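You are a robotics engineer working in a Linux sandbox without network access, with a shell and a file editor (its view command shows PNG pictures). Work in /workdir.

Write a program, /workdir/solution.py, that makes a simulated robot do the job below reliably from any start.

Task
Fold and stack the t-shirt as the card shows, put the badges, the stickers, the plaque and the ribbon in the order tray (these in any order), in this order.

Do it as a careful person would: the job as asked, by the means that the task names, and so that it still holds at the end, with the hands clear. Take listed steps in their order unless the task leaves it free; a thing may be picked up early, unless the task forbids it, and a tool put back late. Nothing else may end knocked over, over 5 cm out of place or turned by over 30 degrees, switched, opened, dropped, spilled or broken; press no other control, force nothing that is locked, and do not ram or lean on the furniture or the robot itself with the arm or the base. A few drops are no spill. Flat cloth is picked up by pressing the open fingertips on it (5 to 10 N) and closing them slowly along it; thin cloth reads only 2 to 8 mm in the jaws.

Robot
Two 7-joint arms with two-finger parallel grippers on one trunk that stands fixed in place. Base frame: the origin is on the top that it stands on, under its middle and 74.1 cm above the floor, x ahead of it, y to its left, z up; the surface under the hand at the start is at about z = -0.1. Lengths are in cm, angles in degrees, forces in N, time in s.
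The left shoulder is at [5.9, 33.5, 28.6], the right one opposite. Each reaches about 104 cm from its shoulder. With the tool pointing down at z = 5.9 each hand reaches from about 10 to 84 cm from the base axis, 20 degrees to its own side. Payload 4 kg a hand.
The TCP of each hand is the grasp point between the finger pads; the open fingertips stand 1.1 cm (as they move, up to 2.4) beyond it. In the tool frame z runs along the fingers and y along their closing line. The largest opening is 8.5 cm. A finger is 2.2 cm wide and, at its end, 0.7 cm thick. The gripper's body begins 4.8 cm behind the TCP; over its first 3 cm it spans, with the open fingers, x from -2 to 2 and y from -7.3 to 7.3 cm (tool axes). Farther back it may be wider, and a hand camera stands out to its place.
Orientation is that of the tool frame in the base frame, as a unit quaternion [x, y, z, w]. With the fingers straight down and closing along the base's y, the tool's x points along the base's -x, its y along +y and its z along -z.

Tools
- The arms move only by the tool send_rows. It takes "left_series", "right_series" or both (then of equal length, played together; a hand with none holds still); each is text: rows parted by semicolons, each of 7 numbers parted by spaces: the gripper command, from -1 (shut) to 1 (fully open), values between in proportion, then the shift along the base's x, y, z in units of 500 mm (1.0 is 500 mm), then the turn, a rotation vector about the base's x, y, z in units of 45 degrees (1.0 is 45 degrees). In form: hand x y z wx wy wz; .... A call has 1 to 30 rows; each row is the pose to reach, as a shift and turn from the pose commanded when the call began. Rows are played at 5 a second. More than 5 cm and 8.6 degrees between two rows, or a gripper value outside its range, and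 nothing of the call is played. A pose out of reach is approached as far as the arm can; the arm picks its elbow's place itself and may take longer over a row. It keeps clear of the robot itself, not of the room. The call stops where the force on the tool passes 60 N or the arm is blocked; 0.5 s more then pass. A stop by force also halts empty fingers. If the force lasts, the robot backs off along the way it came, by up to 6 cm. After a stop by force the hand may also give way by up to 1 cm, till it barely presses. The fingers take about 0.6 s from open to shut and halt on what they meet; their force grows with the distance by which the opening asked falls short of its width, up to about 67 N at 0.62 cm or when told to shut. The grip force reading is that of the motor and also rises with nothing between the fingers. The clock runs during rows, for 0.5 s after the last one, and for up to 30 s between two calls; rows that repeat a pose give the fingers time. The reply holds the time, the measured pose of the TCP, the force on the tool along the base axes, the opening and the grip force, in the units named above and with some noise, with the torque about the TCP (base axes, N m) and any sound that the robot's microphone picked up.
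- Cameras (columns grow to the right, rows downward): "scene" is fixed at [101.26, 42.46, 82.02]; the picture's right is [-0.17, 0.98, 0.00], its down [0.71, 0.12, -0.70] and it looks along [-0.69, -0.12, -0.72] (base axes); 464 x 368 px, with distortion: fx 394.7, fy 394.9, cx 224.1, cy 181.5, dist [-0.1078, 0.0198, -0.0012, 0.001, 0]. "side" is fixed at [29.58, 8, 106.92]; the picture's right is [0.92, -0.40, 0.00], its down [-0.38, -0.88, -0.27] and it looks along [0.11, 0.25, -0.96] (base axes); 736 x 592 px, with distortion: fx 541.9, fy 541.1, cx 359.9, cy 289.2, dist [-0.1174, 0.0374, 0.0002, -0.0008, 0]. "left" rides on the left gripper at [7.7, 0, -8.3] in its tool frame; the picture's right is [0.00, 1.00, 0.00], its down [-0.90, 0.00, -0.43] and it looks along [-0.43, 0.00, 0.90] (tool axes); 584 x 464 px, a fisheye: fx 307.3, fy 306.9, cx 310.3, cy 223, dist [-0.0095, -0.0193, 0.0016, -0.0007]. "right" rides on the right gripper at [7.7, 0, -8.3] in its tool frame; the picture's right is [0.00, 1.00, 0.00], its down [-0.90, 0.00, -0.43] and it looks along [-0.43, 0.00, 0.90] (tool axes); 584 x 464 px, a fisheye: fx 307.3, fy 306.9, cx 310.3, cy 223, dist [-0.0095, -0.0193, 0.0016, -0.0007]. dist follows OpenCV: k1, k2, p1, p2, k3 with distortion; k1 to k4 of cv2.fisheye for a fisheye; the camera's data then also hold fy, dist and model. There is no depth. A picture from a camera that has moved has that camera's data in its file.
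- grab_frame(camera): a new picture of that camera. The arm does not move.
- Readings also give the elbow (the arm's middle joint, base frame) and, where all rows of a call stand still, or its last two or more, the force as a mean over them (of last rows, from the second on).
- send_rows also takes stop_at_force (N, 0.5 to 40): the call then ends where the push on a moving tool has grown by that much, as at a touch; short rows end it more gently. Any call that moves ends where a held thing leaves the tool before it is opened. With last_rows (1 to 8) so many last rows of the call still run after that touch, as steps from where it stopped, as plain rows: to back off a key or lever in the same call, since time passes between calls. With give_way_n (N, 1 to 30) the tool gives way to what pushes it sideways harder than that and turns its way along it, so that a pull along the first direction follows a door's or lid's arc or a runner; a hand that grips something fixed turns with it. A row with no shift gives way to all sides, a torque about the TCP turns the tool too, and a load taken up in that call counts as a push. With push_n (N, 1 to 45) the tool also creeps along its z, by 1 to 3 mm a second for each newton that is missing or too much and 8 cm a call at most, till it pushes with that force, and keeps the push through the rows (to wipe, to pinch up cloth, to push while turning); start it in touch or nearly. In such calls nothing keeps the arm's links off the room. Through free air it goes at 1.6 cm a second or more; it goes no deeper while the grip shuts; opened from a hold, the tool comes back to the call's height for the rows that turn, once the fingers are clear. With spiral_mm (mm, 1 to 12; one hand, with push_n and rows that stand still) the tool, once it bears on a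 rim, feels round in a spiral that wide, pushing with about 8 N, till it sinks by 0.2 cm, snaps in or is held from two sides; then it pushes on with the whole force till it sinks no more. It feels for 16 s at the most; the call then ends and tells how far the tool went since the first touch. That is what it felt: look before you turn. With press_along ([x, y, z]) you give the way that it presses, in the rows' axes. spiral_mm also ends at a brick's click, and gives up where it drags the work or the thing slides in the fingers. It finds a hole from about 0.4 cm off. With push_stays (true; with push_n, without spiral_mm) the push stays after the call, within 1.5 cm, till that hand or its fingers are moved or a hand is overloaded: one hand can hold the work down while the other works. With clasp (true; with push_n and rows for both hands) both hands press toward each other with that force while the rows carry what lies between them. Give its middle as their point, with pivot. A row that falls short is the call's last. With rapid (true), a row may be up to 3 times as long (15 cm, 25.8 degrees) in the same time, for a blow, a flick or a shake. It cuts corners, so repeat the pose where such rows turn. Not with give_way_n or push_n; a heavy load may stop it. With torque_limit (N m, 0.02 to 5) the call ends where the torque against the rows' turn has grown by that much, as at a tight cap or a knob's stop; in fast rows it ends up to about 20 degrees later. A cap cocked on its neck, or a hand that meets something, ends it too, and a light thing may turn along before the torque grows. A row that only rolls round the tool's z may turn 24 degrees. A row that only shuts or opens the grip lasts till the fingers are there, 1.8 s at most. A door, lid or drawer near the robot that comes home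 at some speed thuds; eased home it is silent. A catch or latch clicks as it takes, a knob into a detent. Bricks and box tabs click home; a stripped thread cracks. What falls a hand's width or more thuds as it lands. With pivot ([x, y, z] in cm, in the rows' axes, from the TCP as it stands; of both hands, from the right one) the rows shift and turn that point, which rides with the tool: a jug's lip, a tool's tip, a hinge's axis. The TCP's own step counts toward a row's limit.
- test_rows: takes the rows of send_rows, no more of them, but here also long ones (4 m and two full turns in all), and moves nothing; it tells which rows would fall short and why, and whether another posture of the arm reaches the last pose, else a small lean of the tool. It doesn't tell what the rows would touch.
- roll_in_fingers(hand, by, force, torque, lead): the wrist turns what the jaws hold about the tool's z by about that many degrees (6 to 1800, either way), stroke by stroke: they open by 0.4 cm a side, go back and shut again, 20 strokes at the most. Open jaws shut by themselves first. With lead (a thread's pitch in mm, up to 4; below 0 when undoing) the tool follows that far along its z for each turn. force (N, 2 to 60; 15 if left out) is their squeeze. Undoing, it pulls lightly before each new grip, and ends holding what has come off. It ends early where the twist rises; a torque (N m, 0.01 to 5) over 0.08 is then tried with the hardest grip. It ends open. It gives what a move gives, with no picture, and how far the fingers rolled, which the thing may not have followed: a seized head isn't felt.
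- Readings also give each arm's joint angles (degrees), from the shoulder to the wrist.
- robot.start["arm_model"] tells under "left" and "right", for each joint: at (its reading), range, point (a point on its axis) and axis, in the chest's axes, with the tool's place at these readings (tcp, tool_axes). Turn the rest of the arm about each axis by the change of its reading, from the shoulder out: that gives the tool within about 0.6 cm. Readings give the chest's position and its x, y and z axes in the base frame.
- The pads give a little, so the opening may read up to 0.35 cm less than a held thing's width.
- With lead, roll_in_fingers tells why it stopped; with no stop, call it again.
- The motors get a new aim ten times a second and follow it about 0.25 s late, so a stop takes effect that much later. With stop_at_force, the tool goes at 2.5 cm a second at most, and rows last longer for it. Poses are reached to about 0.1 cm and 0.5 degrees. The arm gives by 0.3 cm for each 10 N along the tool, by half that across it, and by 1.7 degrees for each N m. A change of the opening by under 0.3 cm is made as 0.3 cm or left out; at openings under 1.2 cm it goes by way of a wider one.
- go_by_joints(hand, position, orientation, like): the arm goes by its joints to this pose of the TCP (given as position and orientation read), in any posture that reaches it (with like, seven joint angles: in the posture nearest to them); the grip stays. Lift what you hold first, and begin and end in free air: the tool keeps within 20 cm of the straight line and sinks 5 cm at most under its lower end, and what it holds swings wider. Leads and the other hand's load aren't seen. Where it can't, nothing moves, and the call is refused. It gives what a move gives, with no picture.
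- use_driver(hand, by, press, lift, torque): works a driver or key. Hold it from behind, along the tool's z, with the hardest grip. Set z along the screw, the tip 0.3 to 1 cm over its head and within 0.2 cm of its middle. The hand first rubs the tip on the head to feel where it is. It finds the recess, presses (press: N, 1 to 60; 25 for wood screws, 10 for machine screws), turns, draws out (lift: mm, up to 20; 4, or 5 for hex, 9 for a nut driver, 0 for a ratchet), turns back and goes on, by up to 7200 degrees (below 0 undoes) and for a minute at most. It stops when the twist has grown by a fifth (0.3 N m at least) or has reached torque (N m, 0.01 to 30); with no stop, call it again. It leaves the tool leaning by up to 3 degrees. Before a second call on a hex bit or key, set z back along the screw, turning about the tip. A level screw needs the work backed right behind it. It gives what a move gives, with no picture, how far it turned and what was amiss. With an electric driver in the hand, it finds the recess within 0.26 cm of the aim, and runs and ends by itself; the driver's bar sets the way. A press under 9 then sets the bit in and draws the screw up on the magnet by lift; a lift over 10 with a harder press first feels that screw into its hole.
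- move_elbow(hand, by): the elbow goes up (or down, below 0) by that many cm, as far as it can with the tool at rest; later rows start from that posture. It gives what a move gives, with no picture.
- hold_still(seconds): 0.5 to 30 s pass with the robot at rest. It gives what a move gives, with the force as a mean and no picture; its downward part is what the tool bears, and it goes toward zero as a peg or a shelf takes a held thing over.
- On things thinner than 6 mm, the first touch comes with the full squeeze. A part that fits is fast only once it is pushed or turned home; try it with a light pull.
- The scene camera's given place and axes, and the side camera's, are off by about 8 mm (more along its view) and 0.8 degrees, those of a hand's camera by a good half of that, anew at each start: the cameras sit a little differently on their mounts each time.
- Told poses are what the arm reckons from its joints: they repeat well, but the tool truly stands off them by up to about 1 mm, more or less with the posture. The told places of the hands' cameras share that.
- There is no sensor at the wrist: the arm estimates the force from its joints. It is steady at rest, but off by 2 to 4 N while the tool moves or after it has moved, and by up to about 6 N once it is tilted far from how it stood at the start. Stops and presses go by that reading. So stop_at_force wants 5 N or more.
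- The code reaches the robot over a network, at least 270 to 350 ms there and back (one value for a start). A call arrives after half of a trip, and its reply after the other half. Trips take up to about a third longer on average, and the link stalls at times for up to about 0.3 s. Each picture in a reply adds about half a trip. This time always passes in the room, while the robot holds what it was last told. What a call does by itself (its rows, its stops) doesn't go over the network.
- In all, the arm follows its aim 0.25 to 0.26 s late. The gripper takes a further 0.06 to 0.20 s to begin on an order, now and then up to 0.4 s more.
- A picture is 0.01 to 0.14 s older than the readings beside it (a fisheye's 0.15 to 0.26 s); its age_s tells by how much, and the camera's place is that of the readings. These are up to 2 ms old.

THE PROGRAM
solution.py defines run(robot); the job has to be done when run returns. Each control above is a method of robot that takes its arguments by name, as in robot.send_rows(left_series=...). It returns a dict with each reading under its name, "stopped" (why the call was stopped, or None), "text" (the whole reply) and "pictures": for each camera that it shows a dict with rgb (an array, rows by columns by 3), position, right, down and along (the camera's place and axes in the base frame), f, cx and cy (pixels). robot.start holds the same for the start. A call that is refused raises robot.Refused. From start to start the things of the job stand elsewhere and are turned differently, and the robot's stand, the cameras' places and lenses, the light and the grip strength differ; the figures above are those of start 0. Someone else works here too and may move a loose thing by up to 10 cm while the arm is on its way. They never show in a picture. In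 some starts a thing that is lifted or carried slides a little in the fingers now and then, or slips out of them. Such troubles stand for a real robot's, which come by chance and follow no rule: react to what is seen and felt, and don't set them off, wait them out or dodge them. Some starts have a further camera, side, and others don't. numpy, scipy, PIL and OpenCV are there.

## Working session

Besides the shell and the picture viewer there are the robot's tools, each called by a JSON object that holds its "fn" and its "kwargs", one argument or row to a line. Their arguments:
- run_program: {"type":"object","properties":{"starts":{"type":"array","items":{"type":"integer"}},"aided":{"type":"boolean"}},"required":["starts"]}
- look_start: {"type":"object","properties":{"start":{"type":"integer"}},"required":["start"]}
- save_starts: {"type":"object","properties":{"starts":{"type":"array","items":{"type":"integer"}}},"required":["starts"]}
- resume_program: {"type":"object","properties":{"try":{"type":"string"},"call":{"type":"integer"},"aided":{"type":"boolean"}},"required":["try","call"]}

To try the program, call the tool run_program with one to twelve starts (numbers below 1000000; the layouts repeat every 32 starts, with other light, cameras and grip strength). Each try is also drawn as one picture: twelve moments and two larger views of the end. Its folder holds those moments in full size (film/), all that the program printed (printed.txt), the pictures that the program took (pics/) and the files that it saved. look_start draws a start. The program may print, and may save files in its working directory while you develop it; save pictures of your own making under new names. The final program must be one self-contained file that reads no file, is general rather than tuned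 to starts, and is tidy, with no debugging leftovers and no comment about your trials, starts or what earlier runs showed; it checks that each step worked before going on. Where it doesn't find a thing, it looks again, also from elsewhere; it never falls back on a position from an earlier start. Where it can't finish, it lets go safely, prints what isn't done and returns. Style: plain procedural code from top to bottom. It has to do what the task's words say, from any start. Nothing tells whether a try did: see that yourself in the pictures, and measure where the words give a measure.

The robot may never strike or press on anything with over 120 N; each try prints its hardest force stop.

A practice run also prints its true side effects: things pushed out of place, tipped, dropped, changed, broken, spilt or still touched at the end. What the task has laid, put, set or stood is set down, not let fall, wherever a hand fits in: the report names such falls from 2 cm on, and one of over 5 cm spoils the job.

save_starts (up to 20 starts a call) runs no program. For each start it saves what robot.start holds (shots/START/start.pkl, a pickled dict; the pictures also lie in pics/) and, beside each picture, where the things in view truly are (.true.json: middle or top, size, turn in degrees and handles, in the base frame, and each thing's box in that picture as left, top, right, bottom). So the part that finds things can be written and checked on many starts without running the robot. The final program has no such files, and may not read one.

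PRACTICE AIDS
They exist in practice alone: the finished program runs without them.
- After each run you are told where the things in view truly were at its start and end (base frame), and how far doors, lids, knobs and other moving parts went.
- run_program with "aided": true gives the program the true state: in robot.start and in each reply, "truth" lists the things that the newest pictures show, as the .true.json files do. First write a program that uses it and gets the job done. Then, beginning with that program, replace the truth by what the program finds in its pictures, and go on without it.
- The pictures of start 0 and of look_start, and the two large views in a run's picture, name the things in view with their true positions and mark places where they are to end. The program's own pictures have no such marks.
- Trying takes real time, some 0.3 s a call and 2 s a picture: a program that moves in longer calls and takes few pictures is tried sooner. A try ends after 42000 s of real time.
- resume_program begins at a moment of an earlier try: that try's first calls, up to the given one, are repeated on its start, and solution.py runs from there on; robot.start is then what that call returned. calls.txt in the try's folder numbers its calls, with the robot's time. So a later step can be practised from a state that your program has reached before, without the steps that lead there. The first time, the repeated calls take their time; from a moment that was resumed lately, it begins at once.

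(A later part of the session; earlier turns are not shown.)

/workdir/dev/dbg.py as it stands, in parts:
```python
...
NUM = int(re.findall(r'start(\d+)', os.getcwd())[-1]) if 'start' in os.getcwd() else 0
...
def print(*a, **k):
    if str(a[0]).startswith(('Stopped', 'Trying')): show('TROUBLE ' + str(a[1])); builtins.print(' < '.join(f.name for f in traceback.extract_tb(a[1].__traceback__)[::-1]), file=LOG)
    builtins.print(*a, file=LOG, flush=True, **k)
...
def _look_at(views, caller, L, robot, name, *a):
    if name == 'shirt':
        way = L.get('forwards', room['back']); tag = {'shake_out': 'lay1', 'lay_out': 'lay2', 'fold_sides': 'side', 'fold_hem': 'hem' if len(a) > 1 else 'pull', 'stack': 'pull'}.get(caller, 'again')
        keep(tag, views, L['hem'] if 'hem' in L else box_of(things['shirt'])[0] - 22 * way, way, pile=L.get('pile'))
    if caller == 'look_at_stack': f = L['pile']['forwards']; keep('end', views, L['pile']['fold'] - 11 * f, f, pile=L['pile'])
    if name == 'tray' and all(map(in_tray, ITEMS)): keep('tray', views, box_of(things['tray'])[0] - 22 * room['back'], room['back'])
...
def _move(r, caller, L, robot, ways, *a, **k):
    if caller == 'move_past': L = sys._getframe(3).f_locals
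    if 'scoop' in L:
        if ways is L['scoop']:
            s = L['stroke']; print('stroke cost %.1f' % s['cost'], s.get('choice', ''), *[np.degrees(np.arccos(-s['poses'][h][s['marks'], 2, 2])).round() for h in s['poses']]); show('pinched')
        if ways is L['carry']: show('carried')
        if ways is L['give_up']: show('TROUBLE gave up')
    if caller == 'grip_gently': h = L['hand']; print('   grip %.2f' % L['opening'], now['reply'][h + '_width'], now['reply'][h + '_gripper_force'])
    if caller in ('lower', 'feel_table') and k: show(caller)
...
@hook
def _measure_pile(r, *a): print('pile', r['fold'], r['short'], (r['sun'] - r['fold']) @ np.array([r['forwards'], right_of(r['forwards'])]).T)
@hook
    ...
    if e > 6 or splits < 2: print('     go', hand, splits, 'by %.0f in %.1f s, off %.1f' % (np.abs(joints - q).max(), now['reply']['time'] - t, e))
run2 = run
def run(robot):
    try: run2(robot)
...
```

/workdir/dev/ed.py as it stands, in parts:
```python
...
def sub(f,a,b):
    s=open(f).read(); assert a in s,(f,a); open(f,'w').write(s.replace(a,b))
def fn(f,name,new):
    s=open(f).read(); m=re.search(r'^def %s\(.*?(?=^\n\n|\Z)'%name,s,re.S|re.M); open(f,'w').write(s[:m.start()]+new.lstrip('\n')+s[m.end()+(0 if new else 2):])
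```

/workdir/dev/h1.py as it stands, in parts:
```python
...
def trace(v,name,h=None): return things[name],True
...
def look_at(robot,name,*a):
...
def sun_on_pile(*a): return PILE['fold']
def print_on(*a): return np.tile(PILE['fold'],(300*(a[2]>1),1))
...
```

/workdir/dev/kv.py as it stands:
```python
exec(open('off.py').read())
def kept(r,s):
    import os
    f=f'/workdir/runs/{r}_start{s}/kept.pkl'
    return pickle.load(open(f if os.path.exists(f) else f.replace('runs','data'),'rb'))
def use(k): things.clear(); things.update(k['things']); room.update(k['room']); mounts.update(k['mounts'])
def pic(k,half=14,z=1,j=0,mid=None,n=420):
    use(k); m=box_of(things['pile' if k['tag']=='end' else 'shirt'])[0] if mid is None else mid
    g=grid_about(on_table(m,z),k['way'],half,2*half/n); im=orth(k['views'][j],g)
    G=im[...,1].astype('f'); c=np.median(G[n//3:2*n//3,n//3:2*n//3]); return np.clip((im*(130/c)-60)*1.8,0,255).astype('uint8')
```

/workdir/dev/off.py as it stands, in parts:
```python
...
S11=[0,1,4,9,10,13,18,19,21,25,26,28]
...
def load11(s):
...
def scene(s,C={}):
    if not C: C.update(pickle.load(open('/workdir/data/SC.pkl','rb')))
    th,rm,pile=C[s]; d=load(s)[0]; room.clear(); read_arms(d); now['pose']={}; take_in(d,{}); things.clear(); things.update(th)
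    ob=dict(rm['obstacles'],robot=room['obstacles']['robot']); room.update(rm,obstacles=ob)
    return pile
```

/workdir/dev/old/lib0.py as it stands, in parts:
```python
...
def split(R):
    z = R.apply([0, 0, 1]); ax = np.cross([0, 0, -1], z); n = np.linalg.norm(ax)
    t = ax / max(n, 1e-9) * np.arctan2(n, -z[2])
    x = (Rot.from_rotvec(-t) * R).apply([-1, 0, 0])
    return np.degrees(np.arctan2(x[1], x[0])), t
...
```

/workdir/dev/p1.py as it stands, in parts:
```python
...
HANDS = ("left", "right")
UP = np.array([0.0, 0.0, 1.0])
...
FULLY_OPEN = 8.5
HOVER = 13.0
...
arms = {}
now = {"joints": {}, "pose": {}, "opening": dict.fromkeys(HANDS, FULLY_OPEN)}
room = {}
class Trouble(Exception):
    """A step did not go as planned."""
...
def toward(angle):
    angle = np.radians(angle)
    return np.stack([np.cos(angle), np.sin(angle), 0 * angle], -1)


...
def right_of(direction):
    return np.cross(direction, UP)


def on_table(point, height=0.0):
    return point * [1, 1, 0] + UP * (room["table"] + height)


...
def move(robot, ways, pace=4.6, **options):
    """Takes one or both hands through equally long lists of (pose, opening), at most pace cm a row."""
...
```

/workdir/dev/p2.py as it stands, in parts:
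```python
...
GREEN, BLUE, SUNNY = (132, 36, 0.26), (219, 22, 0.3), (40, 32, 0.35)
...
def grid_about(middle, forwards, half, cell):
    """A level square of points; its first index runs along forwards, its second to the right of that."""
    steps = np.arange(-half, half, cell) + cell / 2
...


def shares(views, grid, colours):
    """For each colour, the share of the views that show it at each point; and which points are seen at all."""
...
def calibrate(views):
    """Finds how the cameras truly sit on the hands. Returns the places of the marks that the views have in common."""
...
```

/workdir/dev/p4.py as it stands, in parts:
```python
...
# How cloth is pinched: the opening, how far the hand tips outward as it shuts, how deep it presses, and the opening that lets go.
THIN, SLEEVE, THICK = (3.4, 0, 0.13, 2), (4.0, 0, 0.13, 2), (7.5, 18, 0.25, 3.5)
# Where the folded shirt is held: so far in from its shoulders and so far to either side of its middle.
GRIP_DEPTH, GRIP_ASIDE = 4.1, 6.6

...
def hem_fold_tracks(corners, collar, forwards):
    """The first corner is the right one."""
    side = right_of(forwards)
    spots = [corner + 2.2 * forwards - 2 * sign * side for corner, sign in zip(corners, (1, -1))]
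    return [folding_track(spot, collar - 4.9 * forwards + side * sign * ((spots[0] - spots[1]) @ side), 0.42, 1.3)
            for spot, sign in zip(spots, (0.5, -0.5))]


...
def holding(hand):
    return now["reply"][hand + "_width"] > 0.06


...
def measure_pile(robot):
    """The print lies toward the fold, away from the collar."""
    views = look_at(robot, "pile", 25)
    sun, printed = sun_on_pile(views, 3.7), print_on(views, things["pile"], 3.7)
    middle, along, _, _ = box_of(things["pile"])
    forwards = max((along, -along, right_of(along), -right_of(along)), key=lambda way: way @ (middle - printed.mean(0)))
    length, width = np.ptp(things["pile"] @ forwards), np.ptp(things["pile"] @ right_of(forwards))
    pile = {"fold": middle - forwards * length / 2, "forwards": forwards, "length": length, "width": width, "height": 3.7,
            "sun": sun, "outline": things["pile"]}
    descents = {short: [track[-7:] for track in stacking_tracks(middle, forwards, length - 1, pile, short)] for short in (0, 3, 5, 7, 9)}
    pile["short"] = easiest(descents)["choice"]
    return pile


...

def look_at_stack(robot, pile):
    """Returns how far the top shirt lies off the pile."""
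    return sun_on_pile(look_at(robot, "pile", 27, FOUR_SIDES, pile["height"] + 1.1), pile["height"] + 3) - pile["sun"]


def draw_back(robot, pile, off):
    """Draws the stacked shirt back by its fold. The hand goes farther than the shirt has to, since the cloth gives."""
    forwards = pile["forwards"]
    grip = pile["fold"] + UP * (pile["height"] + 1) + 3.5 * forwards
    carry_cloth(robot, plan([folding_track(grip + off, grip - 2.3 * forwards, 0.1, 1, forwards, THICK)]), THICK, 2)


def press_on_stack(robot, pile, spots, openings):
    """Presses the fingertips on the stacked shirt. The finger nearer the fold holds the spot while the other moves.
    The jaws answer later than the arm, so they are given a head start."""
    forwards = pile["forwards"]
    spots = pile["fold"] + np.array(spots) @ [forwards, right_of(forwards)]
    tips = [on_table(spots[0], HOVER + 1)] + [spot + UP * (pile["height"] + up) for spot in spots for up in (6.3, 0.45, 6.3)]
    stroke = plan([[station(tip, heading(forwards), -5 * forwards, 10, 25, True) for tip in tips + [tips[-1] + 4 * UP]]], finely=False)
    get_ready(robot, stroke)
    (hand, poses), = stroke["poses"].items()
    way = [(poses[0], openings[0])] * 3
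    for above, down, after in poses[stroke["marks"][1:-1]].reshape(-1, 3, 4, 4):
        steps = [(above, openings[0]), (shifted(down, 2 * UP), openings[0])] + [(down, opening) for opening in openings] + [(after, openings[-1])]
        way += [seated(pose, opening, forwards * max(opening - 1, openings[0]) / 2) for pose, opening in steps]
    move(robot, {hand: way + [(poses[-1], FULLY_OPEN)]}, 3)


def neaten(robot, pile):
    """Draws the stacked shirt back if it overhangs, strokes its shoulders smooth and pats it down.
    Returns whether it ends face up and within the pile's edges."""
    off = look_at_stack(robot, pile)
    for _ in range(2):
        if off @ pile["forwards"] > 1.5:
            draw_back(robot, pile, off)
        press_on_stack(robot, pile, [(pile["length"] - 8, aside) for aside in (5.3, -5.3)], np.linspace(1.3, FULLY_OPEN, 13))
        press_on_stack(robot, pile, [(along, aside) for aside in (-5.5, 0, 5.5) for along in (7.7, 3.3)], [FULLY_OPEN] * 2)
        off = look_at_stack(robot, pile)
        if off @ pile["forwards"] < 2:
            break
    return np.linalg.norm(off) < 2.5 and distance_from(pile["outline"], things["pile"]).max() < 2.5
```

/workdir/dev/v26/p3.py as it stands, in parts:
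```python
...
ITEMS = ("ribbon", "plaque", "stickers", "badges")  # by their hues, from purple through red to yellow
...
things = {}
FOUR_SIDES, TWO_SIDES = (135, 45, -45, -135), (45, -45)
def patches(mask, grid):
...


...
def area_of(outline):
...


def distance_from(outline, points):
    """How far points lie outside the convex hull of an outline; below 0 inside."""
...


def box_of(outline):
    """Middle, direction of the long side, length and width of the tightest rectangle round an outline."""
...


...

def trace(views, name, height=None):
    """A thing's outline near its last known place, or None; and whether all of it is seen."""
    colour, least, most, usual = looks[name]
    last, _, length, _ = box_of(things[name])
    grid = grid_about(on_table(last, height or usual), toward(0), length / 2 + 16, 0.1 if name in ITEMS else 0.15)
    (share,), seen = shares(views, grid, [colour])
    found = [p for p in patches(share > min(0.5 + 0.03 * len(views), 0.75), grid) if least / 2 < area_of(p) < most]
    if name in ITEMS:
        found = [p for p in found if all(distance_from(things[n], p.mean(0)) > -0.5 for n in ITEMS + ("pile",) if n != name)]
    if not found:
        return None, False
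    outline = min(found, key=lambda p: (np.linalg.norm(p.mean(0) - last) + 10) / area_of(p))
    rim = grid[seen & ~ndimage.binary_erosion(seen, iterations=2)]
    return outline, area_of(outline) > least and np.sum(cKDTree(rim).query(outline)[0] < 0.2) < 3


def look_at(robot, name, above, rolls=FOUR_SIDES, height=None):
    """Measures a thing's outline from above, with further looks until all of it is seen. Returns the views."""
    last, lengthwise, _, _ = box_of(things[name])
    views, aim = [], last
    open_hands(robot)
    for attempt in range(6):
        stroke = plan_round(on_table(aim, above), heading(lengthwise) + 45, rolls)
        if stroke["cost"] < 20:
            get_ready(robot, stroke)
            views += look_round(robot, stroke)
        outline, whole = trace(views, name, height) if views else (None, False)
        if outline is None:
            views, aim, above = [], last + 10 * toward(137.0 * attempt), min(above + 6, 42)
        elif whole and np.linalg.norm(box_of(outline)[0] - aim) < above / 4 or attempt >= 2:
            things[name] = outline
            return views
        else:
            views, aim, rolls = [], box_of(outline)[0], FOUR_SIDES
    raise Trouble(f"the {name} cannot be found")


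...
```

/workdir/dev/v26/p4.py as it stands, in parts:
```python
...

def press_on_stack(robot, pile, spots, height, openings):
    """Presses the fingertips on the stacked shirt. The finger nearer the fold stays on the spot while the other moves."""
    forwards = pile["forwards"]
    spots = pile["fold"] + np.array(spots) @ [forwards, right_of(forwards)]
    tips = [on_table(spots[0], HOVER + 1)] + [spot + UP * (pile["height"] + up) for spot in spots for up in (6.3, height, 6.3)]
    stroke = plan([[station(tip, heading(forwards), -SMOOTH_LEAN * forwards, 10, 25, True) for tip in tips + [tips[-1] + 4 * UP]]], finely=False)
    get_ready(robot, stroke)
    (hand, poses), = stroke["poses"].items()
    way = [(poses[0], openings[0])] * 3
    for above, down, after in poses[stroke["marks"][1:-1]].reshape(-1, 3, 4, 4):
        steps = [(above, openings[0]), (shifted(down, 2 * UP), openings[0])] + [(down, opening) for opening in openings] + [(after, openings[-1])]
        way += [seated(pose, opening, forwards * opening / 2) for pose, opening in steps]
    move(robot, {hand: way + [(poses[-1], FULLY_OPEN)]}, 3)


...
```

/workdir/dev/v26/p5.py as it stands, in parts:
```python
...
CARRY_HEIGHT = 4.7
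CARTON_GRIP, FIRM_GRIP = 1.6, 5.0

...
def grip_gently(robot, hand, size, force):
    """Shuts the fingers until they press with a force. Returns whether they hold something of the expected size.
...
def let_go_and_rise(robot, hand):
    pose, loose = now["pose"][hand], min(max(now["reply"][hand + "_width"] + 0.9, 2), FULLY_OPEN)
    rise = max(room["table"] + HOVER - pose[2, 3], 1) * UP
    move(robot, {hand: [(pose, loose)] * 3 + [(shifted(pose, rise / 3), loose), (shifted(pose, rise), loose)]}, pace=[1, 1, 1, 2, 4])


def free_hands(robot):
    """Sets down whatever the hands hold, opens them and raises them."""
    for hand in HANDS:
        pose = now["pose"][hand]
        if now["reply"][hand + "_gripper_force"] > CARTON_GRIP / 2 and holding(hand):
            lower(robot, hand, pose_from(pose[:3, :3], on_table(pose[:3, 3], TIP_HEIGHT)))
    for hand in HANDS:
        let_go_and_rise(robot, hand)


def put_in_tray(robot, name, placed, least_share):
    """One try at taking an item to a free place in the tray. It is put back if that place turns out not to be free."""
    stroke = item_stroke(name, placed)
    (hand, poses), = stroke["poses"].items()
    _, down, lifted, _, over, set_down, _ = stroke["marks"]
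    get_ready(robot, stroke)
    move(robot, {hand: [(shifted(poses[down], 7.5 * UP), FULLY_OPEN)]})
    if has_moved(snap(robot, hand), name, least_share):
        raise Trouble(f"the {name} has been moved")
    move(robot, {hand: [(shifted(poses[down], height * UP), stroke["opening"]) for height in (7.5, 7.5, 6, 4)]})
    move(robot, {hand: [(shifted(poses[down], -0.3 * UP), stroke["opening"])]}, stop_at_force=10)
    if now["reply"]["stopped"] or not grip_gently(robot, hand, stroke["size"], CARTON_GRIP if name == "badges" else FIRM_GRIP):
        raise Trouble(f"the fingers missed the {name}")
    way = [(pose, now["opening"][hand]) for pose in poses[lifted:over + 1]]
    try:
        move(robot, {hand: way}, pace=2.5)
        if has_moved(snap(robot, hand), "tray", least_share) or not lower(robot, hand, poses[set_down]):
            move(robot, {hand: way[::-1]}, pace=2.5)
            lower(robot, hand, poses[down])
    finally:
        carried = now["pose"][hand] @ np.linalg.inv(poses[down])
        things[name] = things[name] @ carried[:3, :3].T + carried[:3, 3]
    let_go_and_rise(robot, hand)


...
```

```bash
cd /workdir/runs; for d in 030_start*; do echo -n "$d: "; tr -d '\n' < $d/log.txt | cut -c1-420; echo; done
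```

```text
030_start1: size [6.6, 4.3, 3.0]-8:0.6/0.0 -4:0.6/0.0 8:2.5/2.7 up 4.7 g 2.5 | -17:0.5/0.4 up 0.0 g 0.0 | 3:1.1/1.4 up 4.7 g 1.5 | 6:1.7/1.7 up 4.7 g 1.0 | -15:0.5/0.0 9:3.2/3.4 up 4.6 g 3.6 | 4:2.0/1.7 up 4.6 g 1.9 | 8:2.0/2.4 up 4.7 g 1.9 | Traceback (most recent call last):  File "solution.py", line 1481, in run    try: run2(robot)         ~~~~^^^^^^^  File "solution.py", line 1511, in run2    print()    ~~~~~^^  File "soluti

030_start37: size [6.1, 3.9, 3.0]4:1.5/0.9 up 4.8 g 1.9 | 7:2.4/1.6 up 4.7 g 1.6 | -1:0.7/0.7 up 4.7 g 0.6 | 6:1.9/1.7 up 4.7 g 1.3 | -3:0.6/0.1 5:1.7/2.0 up 4.8 g 1.3 | 9:1.6/2.2 up 4.7 g 2.0 | 8:1.7/1.6 up 4.7 g 1.8 | Traceback (most recent call last):  File "solution.py", line 1481, in run    try: run2(robot)         ~~~~^^^^^^^  File "solution.py", line 1511, in run2    print()    ~~~~~^^  File "solution.py", line 1410, in pr

030_start385: size [6.6, 4.3, 3.0]4:1.0/0.9 up 4.7 g 0.5 | -13:0.6/0.1 3:0.5/0.2 11:1.5/2.3 up 4.7 g 1.3 | 3:0.5/0.6 up 4.6 g 0.4 | -14:0.6/0.2 10:2.1/1.5 up 4.7 g 1.1 | 9:1.8/1.5 up 4.7 g 1.8 | -12:0.8/0.2 -8:0.5/0.1 12:1.5/1.6 up 4.6 g 1.2 | 4:0.7/0.8 up 4.7 g 0.5 | Traceback (most recent call last):  File "solution.py", line 1481, in run    try: run2(robot)         ~~~~^^^^^^^  File "solution.py", line 1511, in run2    print() 

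030_start41: size [6.7, 4.4, 2.8]8:1.1/1.0 up 4.7 g 1.0 | 3:0.6/0.6 up 4.7 g 0.1 | 7:1.0/0.4 up 4.7 g 0.4 | 6:1.2/1.2 up 4.7 g 1.0 | 5:1.2/1.5 up 4.7 g 0.8 | 12:3.9/4.1 up 4.7 g 3.2 | 8:0.9/1.4 up 4.7 g 1.0 | Traceback (most recent call last):  File "solution.py", line 1481, in run    try: run2(robot)         ~~~~^^^^^^^  File "solution.py", line 1511, in run2    print()    ~~~~~^^  File "solution.py", line 1410, in print    if s

030_start449: size [6.6, 4.3, 3.0]4:2.1/1.8 up 4.7 g 1.0 | 7:2.3/2.4 up 4.7 g 2.9 | 3:1.6/1.0 up 4.7 g 0.4 | 6:1.4/1.7 up 4.7 g 1.7 | 5:2.6/1.8 up 4.6 g 2.2 | 4:1.6/1.9 up 4.7 g 1.4 | 4:2.1/1.8 up 4.6 g 1.9 | Traceback (most recent call last):  File "solution.py", line 1481, in run    try: run2(robot)         ~~~~^^^^^^^  File "solution.py", line 1511, in run2    print()    ~~~~~^^  File "solution.py", line 1410, in print    if st

030_start5: size [6.1, 3.9, 3.0]4:1.8/2.1 up 4.7 g 1.6 | 3:1.7/1.9 up 4.7 g 2.0 | 7:2.2/2.1 up 4.7 g 1.9 | 6:1.0/1.4 up 4.7 g 1.8 | 5:2.4/2.1 up 4.7 g 1.6 | 5:1.9/1.4 up 4.7 g 1.8 | 4:2.3/1.9 up 4.7 g 1.8 | Traceback (most recent call last):  File "solution.py", line 1481, in run    try: run2(robot)         ~~~~^^^^^^^  File "solution.py", line 1511, in run2    print()    ~~~~~^^  File "solution.py", line 1410, in print    if st

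030_start60: size [6.6, 4.3, 3.0]4:0.8/1.1 up 4.6 g 0.8 | 7:1.1/1.2 up 4.7 g 0.8 | 7:1.2/1.6 up 4.6 g 1.7 | -14:0.5/0.5 up 0.0 g 0.2 | 9:1.8/1.7 up 4.7 g 2.3 | -16:0.5/0.2 0:0.6/0.1 8:1.0/0.9 up 4.7 g 1.2 | -4:0.8/0.5 up 0.0 g 0.0 | Traceback (most recent call last):  File "solution.py", line 1481, in run    try: run2(robot)         ~~~~^^^^^^^  File "solution.py", line 1511, in run2    print()    ~~~~~^^  File "solution.py", lin

030_start89: size [6.5, 4.2, 2.9]     go right 2 by 61 in 4.1 s, off 6.9-16:0.5/0.1 -12:2.4/3.4 up 4.7 g 2.7 | -13:2.9/3.0 up 4.7 g 2.7 | -21:0.5/0.8 up 0.0 g 0.2 | -14:2.9/3.3 up 4.7 g 2.7 | -15:3.1/3.0 up 4.7 g 3.0 | -24:0.6/0.2 -20:0.6/0.2 -16:3.1/2.9 up 4.7 g 2.6 | -20:1.9/2.0 up 4.7 g 1.8 | Traceback (most recent call last):  File "solution.py", line 1481, in run    try: run2(robot)         ~~~~^^^^^^^  File "solution.py", l
```

```bash
cd /workdir/dev; export OMP_NUM_THREADS=1; cat > t61.py <<'E'
__name__='x'; exec(open('st.py').read()); import re,ast
for d in sorted(glob.glob('/workdir/runs/027_start*')):
    r,s=d.split('/')[-1].split('_start'); out=s.rjust(4)
    m=re.findall(r"\] end.*\n\s+truth (.*)",open(d+'/log.txt').read())
    for k,t in zip([k for k in kept(r,s) if k['tag']=='end'],m):
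        use(k); pile=k['pile']; f=pile['forwards']; A=np.array([f,right_of(f)])
        V=k['views']
        for v in V:
            rgb=cv2.GaussianBlur(v['rgb'].astype('f'),(0,0),.7)
            for dull in (.33,.2):
                plain=(v['clear']>0)&(cv2.cvtColor(rgb,cv2.COLOR_RGB2HSV)[...,1]<dull); rgb*=128/np.median(rgb[plain],axis=0)
            v['hsv']=cv2.cvtColor(rgb,cv2.COLOR_RGB2HSV)
        sun=sun_on_pile(V,6.7); P=(print_on(V,things['pile'],6.7)-sun)@A.T; R=np.linalg.norm(P,axis=1); P=P[(R>3.8)&(R<8.5)]
        a1=np.degrees(np.arctan2(-P.mean(0)[1],-P.mean(0)[0])); Q=P[P[:,0]>-6.6]; a2=-np.degrees(np.arctan(np.polyfit(Q[:,1],Q[:,0],1)[0]))
        C=(np.array(ast.literal_eval(t)['corners'])-pile['fold'])@A.T; C=C[np.argsort(C[:,0])]; ax=C[2:].mean(0)-C[:2].mean(0); D=C[np.argsort(C[:,1])]; ay=D[2:].mean(0)-D[:2].mean(0)
        out+=' | n %3d centroid %5.1f row %5.1f true %5.1f %5.1f'%(len(P),a1,a2,np.degrees(ax[1]/ax[0]),-np.degrees(ay[0]/ay[1]))
    print(out)
E
python3 t61.py
```

```text
  32 | n 579 centroid   2.5 row  -0.2 true  -0.6  -1.0 | n 608 centroid   4.8 row   3.3 true   1.8   1.3
 385 | n 639 centroid   2.0 row   1.0 true  -1.9  -2.5 | n 585 centroid   0.3 row   8.1 true   0.6   0.2
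  40 | n 614 centroid   4.3 row   0.6 true   0.9  -1.5 | n 621 centroid   4.1 row   4.0 true   3.0   2.3
  41 | n 620 centroid  -4.9 row  -2.4 true  -3.5  -2.2 | n 581 centroid  -3.1 row  -2.0 true  -2.9  -2.1
  45 | n 604 centroid   3.3 row   4.7 true   0.4   3.2 | n 564 centroid   2.9 row   3.0 true   0.4   2.7
 459 | n 670 centroid   9.2 row   0.1 true   8.9   7.9 | n 541 centroid  16.2 row   7.2 true  12.2  14.0
  60 | n 675 centroid  -8.0 row  -3.9 true  -6.5  -0.8 | n 648 centroid  -8.8 row  -6.9 true  -7.6  -2.5
  68 | n 622 centroid   1.0 row  -0.8 true   0.5   1.4 | n 559 centroid   3.8 row  11.1 true   4.7   6.3
  71 | n 633 centroid  -1.4 row   1.2 true  -2.8  -3.1 | n 602 centroid   0.1 row   5.0 true   2.2   2.5 | n 581 centroid  -1.6 row   0.6 true  -1.3  -1.5
  76 | n 621 centroid  -2.0 row  -0.6 true  -2.5  -1.5 | n 649 centroid   6.1 row   9.5 true   6.5   8.0
  82 | n 703 centroid  -1.4 row  -1.6 true  -5.2  -3.3 | n 577 centroid  -2.8 row  -7.1 true  -4.5  -3.5
  89 | n 639 centroid   5.7 row  -2.3 true   0.5   0.2 | n 541 centroid   6.5 row   5.2 true   4.9   7.4
```

```bash
cd /workdir/dev; mkdir -p v27 && cp p?.py dbg.py v27/ && cat > x.py <<'E'
from ed import *
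# badge grip
sub('p5.py','CARTON_GRIP, FIRM_GRIP = 1.6, 5.0','# How an item is gripped: the grip force at which the fingers stop, and the step by which they shut.\nCARTON_GRIP, FIRM_GRIP = (0.65, 0.04), (4.0, 0.14)')
fn('p5.py','grip_gently','''def grip_gently(robot, hand, size, force, step):
    """Shuts the fingers until they press with a force. Returns whether they hold something of the expected size.
    The gripper makes no change as small as one of these steps, so each goes by way of a wider opening."""
    for opening in np.arange(size, max(size - 1.8, 1.2), -step):
        move(robot, {hand: [(now["pose"][hand], opening + wider) for wider in (0.52, 0.52, 0, 0)]})
        if now["reply"][hand + "_gripper_force"] > force and robot.hold_still(seconds=0.5)[hand + "_gripper_force"] > 0.8 * force:
            now["loaded"].add(hand)
            return now["reply"][hand + "_width"] < size + 0.9
    return False''')
sub('p5.py','''    if now["reply"]["stopped"] or not grip_gently(robot, hand, stroke["size"], CARTON_GRIP if name == "badges" else FIRM_GRIP):''','''    if now["reply"]["stopped"] or not grip_gently(robot, hand, stroke["size"], *(CARTON_GRIP if name == "badges" else FIRM_GRIP)):''')
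sub('p5.py','''    rise = max(room["table"] + HOVER - pose[2, 3], 1) * UP
''','''    rise = max(room["table"] + HOVER - pose[2, 3], 1) * UP
    now["loaded"].discard(hand)
''')
sub('p5.py','''if now["reply"][hand + "_gripper_force"] > CARTON_GRIP / 2 and holding(hand):''','''if hand in now["loaded"] or (now["opening"][hand] == 0 and holding(hand)):''')
sub('p1.py','''"opening": dict.fromkeys(HANDS, FULLY_OPEN)}''','''"opening": dict.fromkeys(HANDS, FULLY_OPEN), "loaded": set()}''')
# wider search
sub('p3.py','def trace(views, name, height=None):','def trace(views, name, height=None, reach=16):')
sub('p3.py','length / 2 + 16, 0.1','length / 2 + reach, 0.1')
sub('p3.py','trace(views, name, height) if views','trace(views, name, height, 16 + 7 * attempt * (name in ITEMS)) if views')
# packet
sub('p4.py','(7.5, 18, 0.25, 3.5)','(7.9, 18, 0.25, 3.5)')
sub('p4.py','GRIP_DEPTH, GRIP_ASIDE = 4.1, 6.6','GRIP_DEPTH, GRIP_ASIDE = 4.5, 6.6')
sub('p4.py','collar - 4.9 * forwards + side * sign * ((spots[0] - spots[1]) @ side), 0.42, 1.3)','collar - 4.7 * forwards + side * sign * ((spots[0] - spots[1]) @ side + 0.3), 0.42, 1.3)')
fn('p4.py','sun_on_pile','''def print_on_pile(views, height):
    """The middles of the sun and of the lettering under it that are printed on the pile's top shirt."""
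    grid = grid_about(on_table(things["pile"].mean(0), height), toward(0), 18, 0.15)
    (share,), _ = shares(views, grid, [SUNNY])
    sun = max(patches((share > 0.5) & (distance_from(things["pile"], grid) < -2), grid), key=area_of, default=None)
    if sun is not None and area_of(sun) > 8:
        printed = print_on(views, things["pile"], height)
        lettering = printed[np.abs(distance_from(sun, printed) - 3.1) < 2.4]
        if len(lettering):
            return np.array([box_of(sun)[0], on_table(lettering.mean(0))])
    raise Trouble("no print is to be seen on the pile")''')
sub('p4.py','''    """The print lies toward the fold, away from the collar."""
    views = look_at(robot, "pile", 25)
    sun, printed = sun_on_pile(views, 3.7), print_on(views, things["pile"], 3.7)
''','''    """The lettering lies toward the fold, away from the collar."""
    sun, lettering = print_on_pile(look_at(robot, "pile", 25), 3.7)
''')
sub('p4.py','way @ (middle - printed.mean(0)))','way @ (middle - lettering))')
sub('p4.py','"sun": sun, "outline"','"print": np.array([sun, lettering]), "outline"')
fn('p4.py','look_at_stack','''def look_at_stack(robot, pile):
    """Returns how far the top shirt's fold lies off the pile's: lengthwise by the sun, sideways by the lettering."""
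    views = look_at(robot, "pile", 27, FOUR_SIDES, pile["height"] + 1.1)
    axes = np.array([pile["forwards"], right_of(pile["forwards"])])
    return ((print_on_pile(views, pile["height"] + 3) - pile["print"]) * axes).sum(1) @ axes''')
sub('p4.py','grip - 2.3 * forwards','grip - 1.7 * forwards')
sub('p4.py','def press_on_stack(robot, pile, spots, openings):','def press_on_stack(robot, pile, spots, height, openings):')
sub('p4.py','for up in (6.3, 0.45, 6.3)]','for up in (6.3, height, 6.3)]')
sub('p4.py','for aside in (5.3, -5.3)], np.linspace','for aside in (5.2, -5.7)], SMOOTH, np.linspace')
sub('p4.py','for along in (7.7, 3.3)], [FULLY_OPEN] * 2)','for along in (7.7, 3.3)], 0.45, [FULLY_OPEN] * 2)')
sub('dbg.py',"(r['sun'] - r['fold']) @ np.array([r['forwards'], right_of(r['forwards'])]).T)","*((r['print'] - r['fold']) @ np.array([r['forwards'], right_of(r['forwards'])]).T))")
sub('dbg.py',"run2 = run\n","SMOOTH = (1.3, 0.95)[NUM // 32 % 2]\nrun2 = run\n")
E
python3 x.py && export OMP_NUM_THREADS=1 && cat t53.py | head -20; ls ../data | head -20 | tr '\n' ' '; cat h1.sh; sed -n 1,60p h1.py | cut -c1-200
```

```text
exec(open('kv.py').read())
# first look on the pile, all starts
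import os; r=sys.argv[1]; ims=[];L=[]; scene(4)
for s in sys.argv[2:]:
    E=[k for k in kept(r,s) if k['tag']=='end']
    for k in E[:int(os.environ.get("N",2))]:
        use(k); p=k['pile']; ims.append(pic(k,15,6,0,p['fold']+13*p['forwards'],300)); L.append(s)
cv2.imwrite('a.png',montage(ims,int(os.environ.get("C",6)),300,L))
009_start107 009_start11 009_start139 009_start171 009_start203 009_start235 009_start267 009_start299 009_start331 009_start363 009_start43 009_start75 011_start0 011_start1 011_start10 011_start13 011_start18 011_start19 011_start21 011_start25 export OMP_NUM_THREADS=1 OPENBLAS_NUM_THREADS=1
python3 h1.py 0 1 2 3 4 5 6 7 8 9 10 11 12 13 > /tmp/o1 2>&1 & python3 h1.py 14 15 16 18 19 20 21 23 24 25 26 27 28 29 31 > /tmp/o2 2>&1; wait; cat /tmp/o1 /tmp/o2
# kinematic dry run of the cloth part
exec(open('kv.py').read()); from fake import Fake
import builtins,os
K=kept('014',11); SH=[np.c_[(k['things']['shirt']-k['at'])@k['way'],(k['things']['shirt']-k['at'])@right_of(k['way'])] for k in K]
c,s_=np.cos(.152),np.sin(.152); SH[0]=(SH[0]-[6,5.4])@np.array([[c,s_],[-s_,c]]); SH[3]*=[1,.93]; SH[4]=SH[4]*[.95,.93]+[2.2-11,0]
SEED=int(os.environ.get('SEED',0)); os.makedirs('/workdir/data/bp',exist_ok=True)
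def show(*a): pass
def snap(r,h): return None
def trace(v,name,h=None): return things[name],True
_la=look_at
def look_at(robot,name,*a):
    global stage
    _la(robot,name,*a); F=sys._getframe(1); L=F.f_locals; c=F.f_code.co_name
    if name!='shirt': return
    if c=='stack' or c=='fold_hem' and len(a)==1: builtins.print('PULL',end=' '); return
    way=L['forwards']; at=L['hem'] if 'hem' in L else box_of(things['shirt'])[0]-(11+L['pile']['length']/2)*way
    if stage<2: at=at+rng.normal(size=3)*[.9,.9,0]; way=toward(heading(way)+rng.normal()*1.5)
    things['shirt']=at+SH[stage]@[way,right_of(way)]
    stage+=1
def fold_shirt(robot,v):
    keep_off(ITEMS + ("tray", "pile")); pile = measure_pile(robot); forwards = fold_sides(robot, lay_out(robot, pile), pile); fold_hem(robot, forwards, pile); stack(robot, forwards, pile)
    offs=iter([pile['short'],0,0,0]); globals()['look_at_stack']=lambda r,p:(_la(r,'pile',27),next(offs)*p['forwards'])[1]
    neaten(robot,pile); builtins.print('short',pile['short'],end=' ' if robot.worst<.75 else ' w%.2f '%robot.worst+robot.why)
def layers_left_behind(*a): return False
def sun_on_pile(*a): return PILE['fold']
def print_on(*a): return np.tile(PILE['fold'],(300*(a[2]>1),1))
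_cc=carry_cloth
def carry_cloth(robot,*a):
    pickle.dump((a,dict(now['joints']),dict(things)),open(f'/tmp/tr{s}_{stage}.pkl','wb')); builtins.print('%.1f'%a[0]['cost'],end=' '); robot.worst=0; r=_cc(robot,*a); builtins.print(end='| ' if robo
def print(*a):
    if str(a[0]).startswith('stroke'): builtins.print(a[0][12:],end=' ')
    if str(a[0]).startswith('place'): builtins.print(*a,'%.0fs'%(time.time()-t0))
_bp=best_place
def best_place(*a):
    f=f'/workdir/data/bp/{s}_{len(a[0])}_{stage and SEED+1}.pkl'
    if os.environ.get('NEW') or not os.path.exists(f): r=_bp(*a); pickle.dump(r,open(f,'wb'))
    return pickle.load(open(f,'rb'))
_tr=travel
def travel(robot,goals):
    try: _tr(robot,goals)
    except Trouble: pickle.dump((s,dict(now['joints']),goals),open(f'/tmp/fail{s}.pkl','wb')); raise
for s in map(int,sys.argv[1:]):
    rng=np.random.default_rng(SEED*100+s); t0=time.time()
    PILE=scene(s); stage=0; f=Fake(s,globals()); now['opening']=dict.fromkeys(HANDS,8.5); builtins.print('==',s,end=' ')
    try: fold_shirt(f,None); builtins.print(f.r['time'],flush=True)
    except Trouble as e: import traceback; builtins.print('TROUBLE',stage,e,[x.name for x in traceback.extract_tb(e.__traceback__)][2:],now['joints'],flush=True)
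```

```bash
cd /workdir/dev; export OMP_NUM_THREADS=1; sed -i "s/^def trace(v,name,h=None)/def trace(v,name,*a)/; s/^def sun_on_pile.*/def print_on_pile(*a): return np.array([PILE['fold']]*2)/; s/^def show(\*a): pass/def show(*a): pass\nSMOOTH=1/" h1.py; cat > t62.py <<'E'
exec(open('kv.py').read())
for s in S11:
    V,T=load11(s); k=[k for k in V if 'pile' in k]
    if not k: print(list(V)); break
    calibrate(V['survey']); p=scene(s); f=p['forwards']
    print(s,*((print_on_pile(V[k[0]],3.7)-p['fold'])@np.array([f,right_of(f)]).T),end='; ')
E
python3 t62.py; echo; bash h1.sh | grep -E "TROUBLE|Error| w[01]" | cut -c1-200; cat /tmp/o1 /tmp/o2 | wc -l
```

```text
['survey']

== 6 0.1 | 1.1 | 3.2 | 5.3 | 0.9 | 5.6 w0.82 l row 6/17 ball 12 tip [ 39.9 -26.4  -1.2] obs [ 0.  0. -1.] q[ 62.  73.  15.  34. -18.  78.  61.]
short 0 w0.82 l row 6/17 ball 12 tip [ 39.9 -26.4  -1.2] obs [ 0.  0. -1.] q[ 62.  73.  15.  34. -18.  78.  61.]319.6
== 8 4.0 w0.80 l row 5/12 ball 14 tip [ 27.1 -27.1   9.7] obs [ 35.6 -29.7  17.3   2.7] q[71. 49. -0. 67.  2. 58. 42.]
== 13 4.5 | 8.0 w0.80 r row 5/12 ball 12 tip [ 32.1 -28.6  -0.5] obs [ 35.  -29.6   2.1   0.9] q[  8.  33.  -1. 138.  -1.  11. 146.]
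== 25 0.4 | 1.3 | 3.2 | 0.0 | 9.9 w0.79 l row 3/13 ball 11 tip [ 4.4 -6.5  4.7] obs [  9.1 -24.7  41.4   4.9] q[104.  43.  19.  95. -14.  62.  13.]
15.3 w0.84 r row 8/19 ball 12 tip [ 46.8 -12.1  -1.4] obs [ 0.  0. -1.] q[ 13.  48. -18. 100.  16.  38.  23.]
34
```

```bash
cd /workdir/dev; bash mk.sh p1.py p2.py p3.py p4.py p5.py p6.py dbg.py
```

```text
(no output)
```

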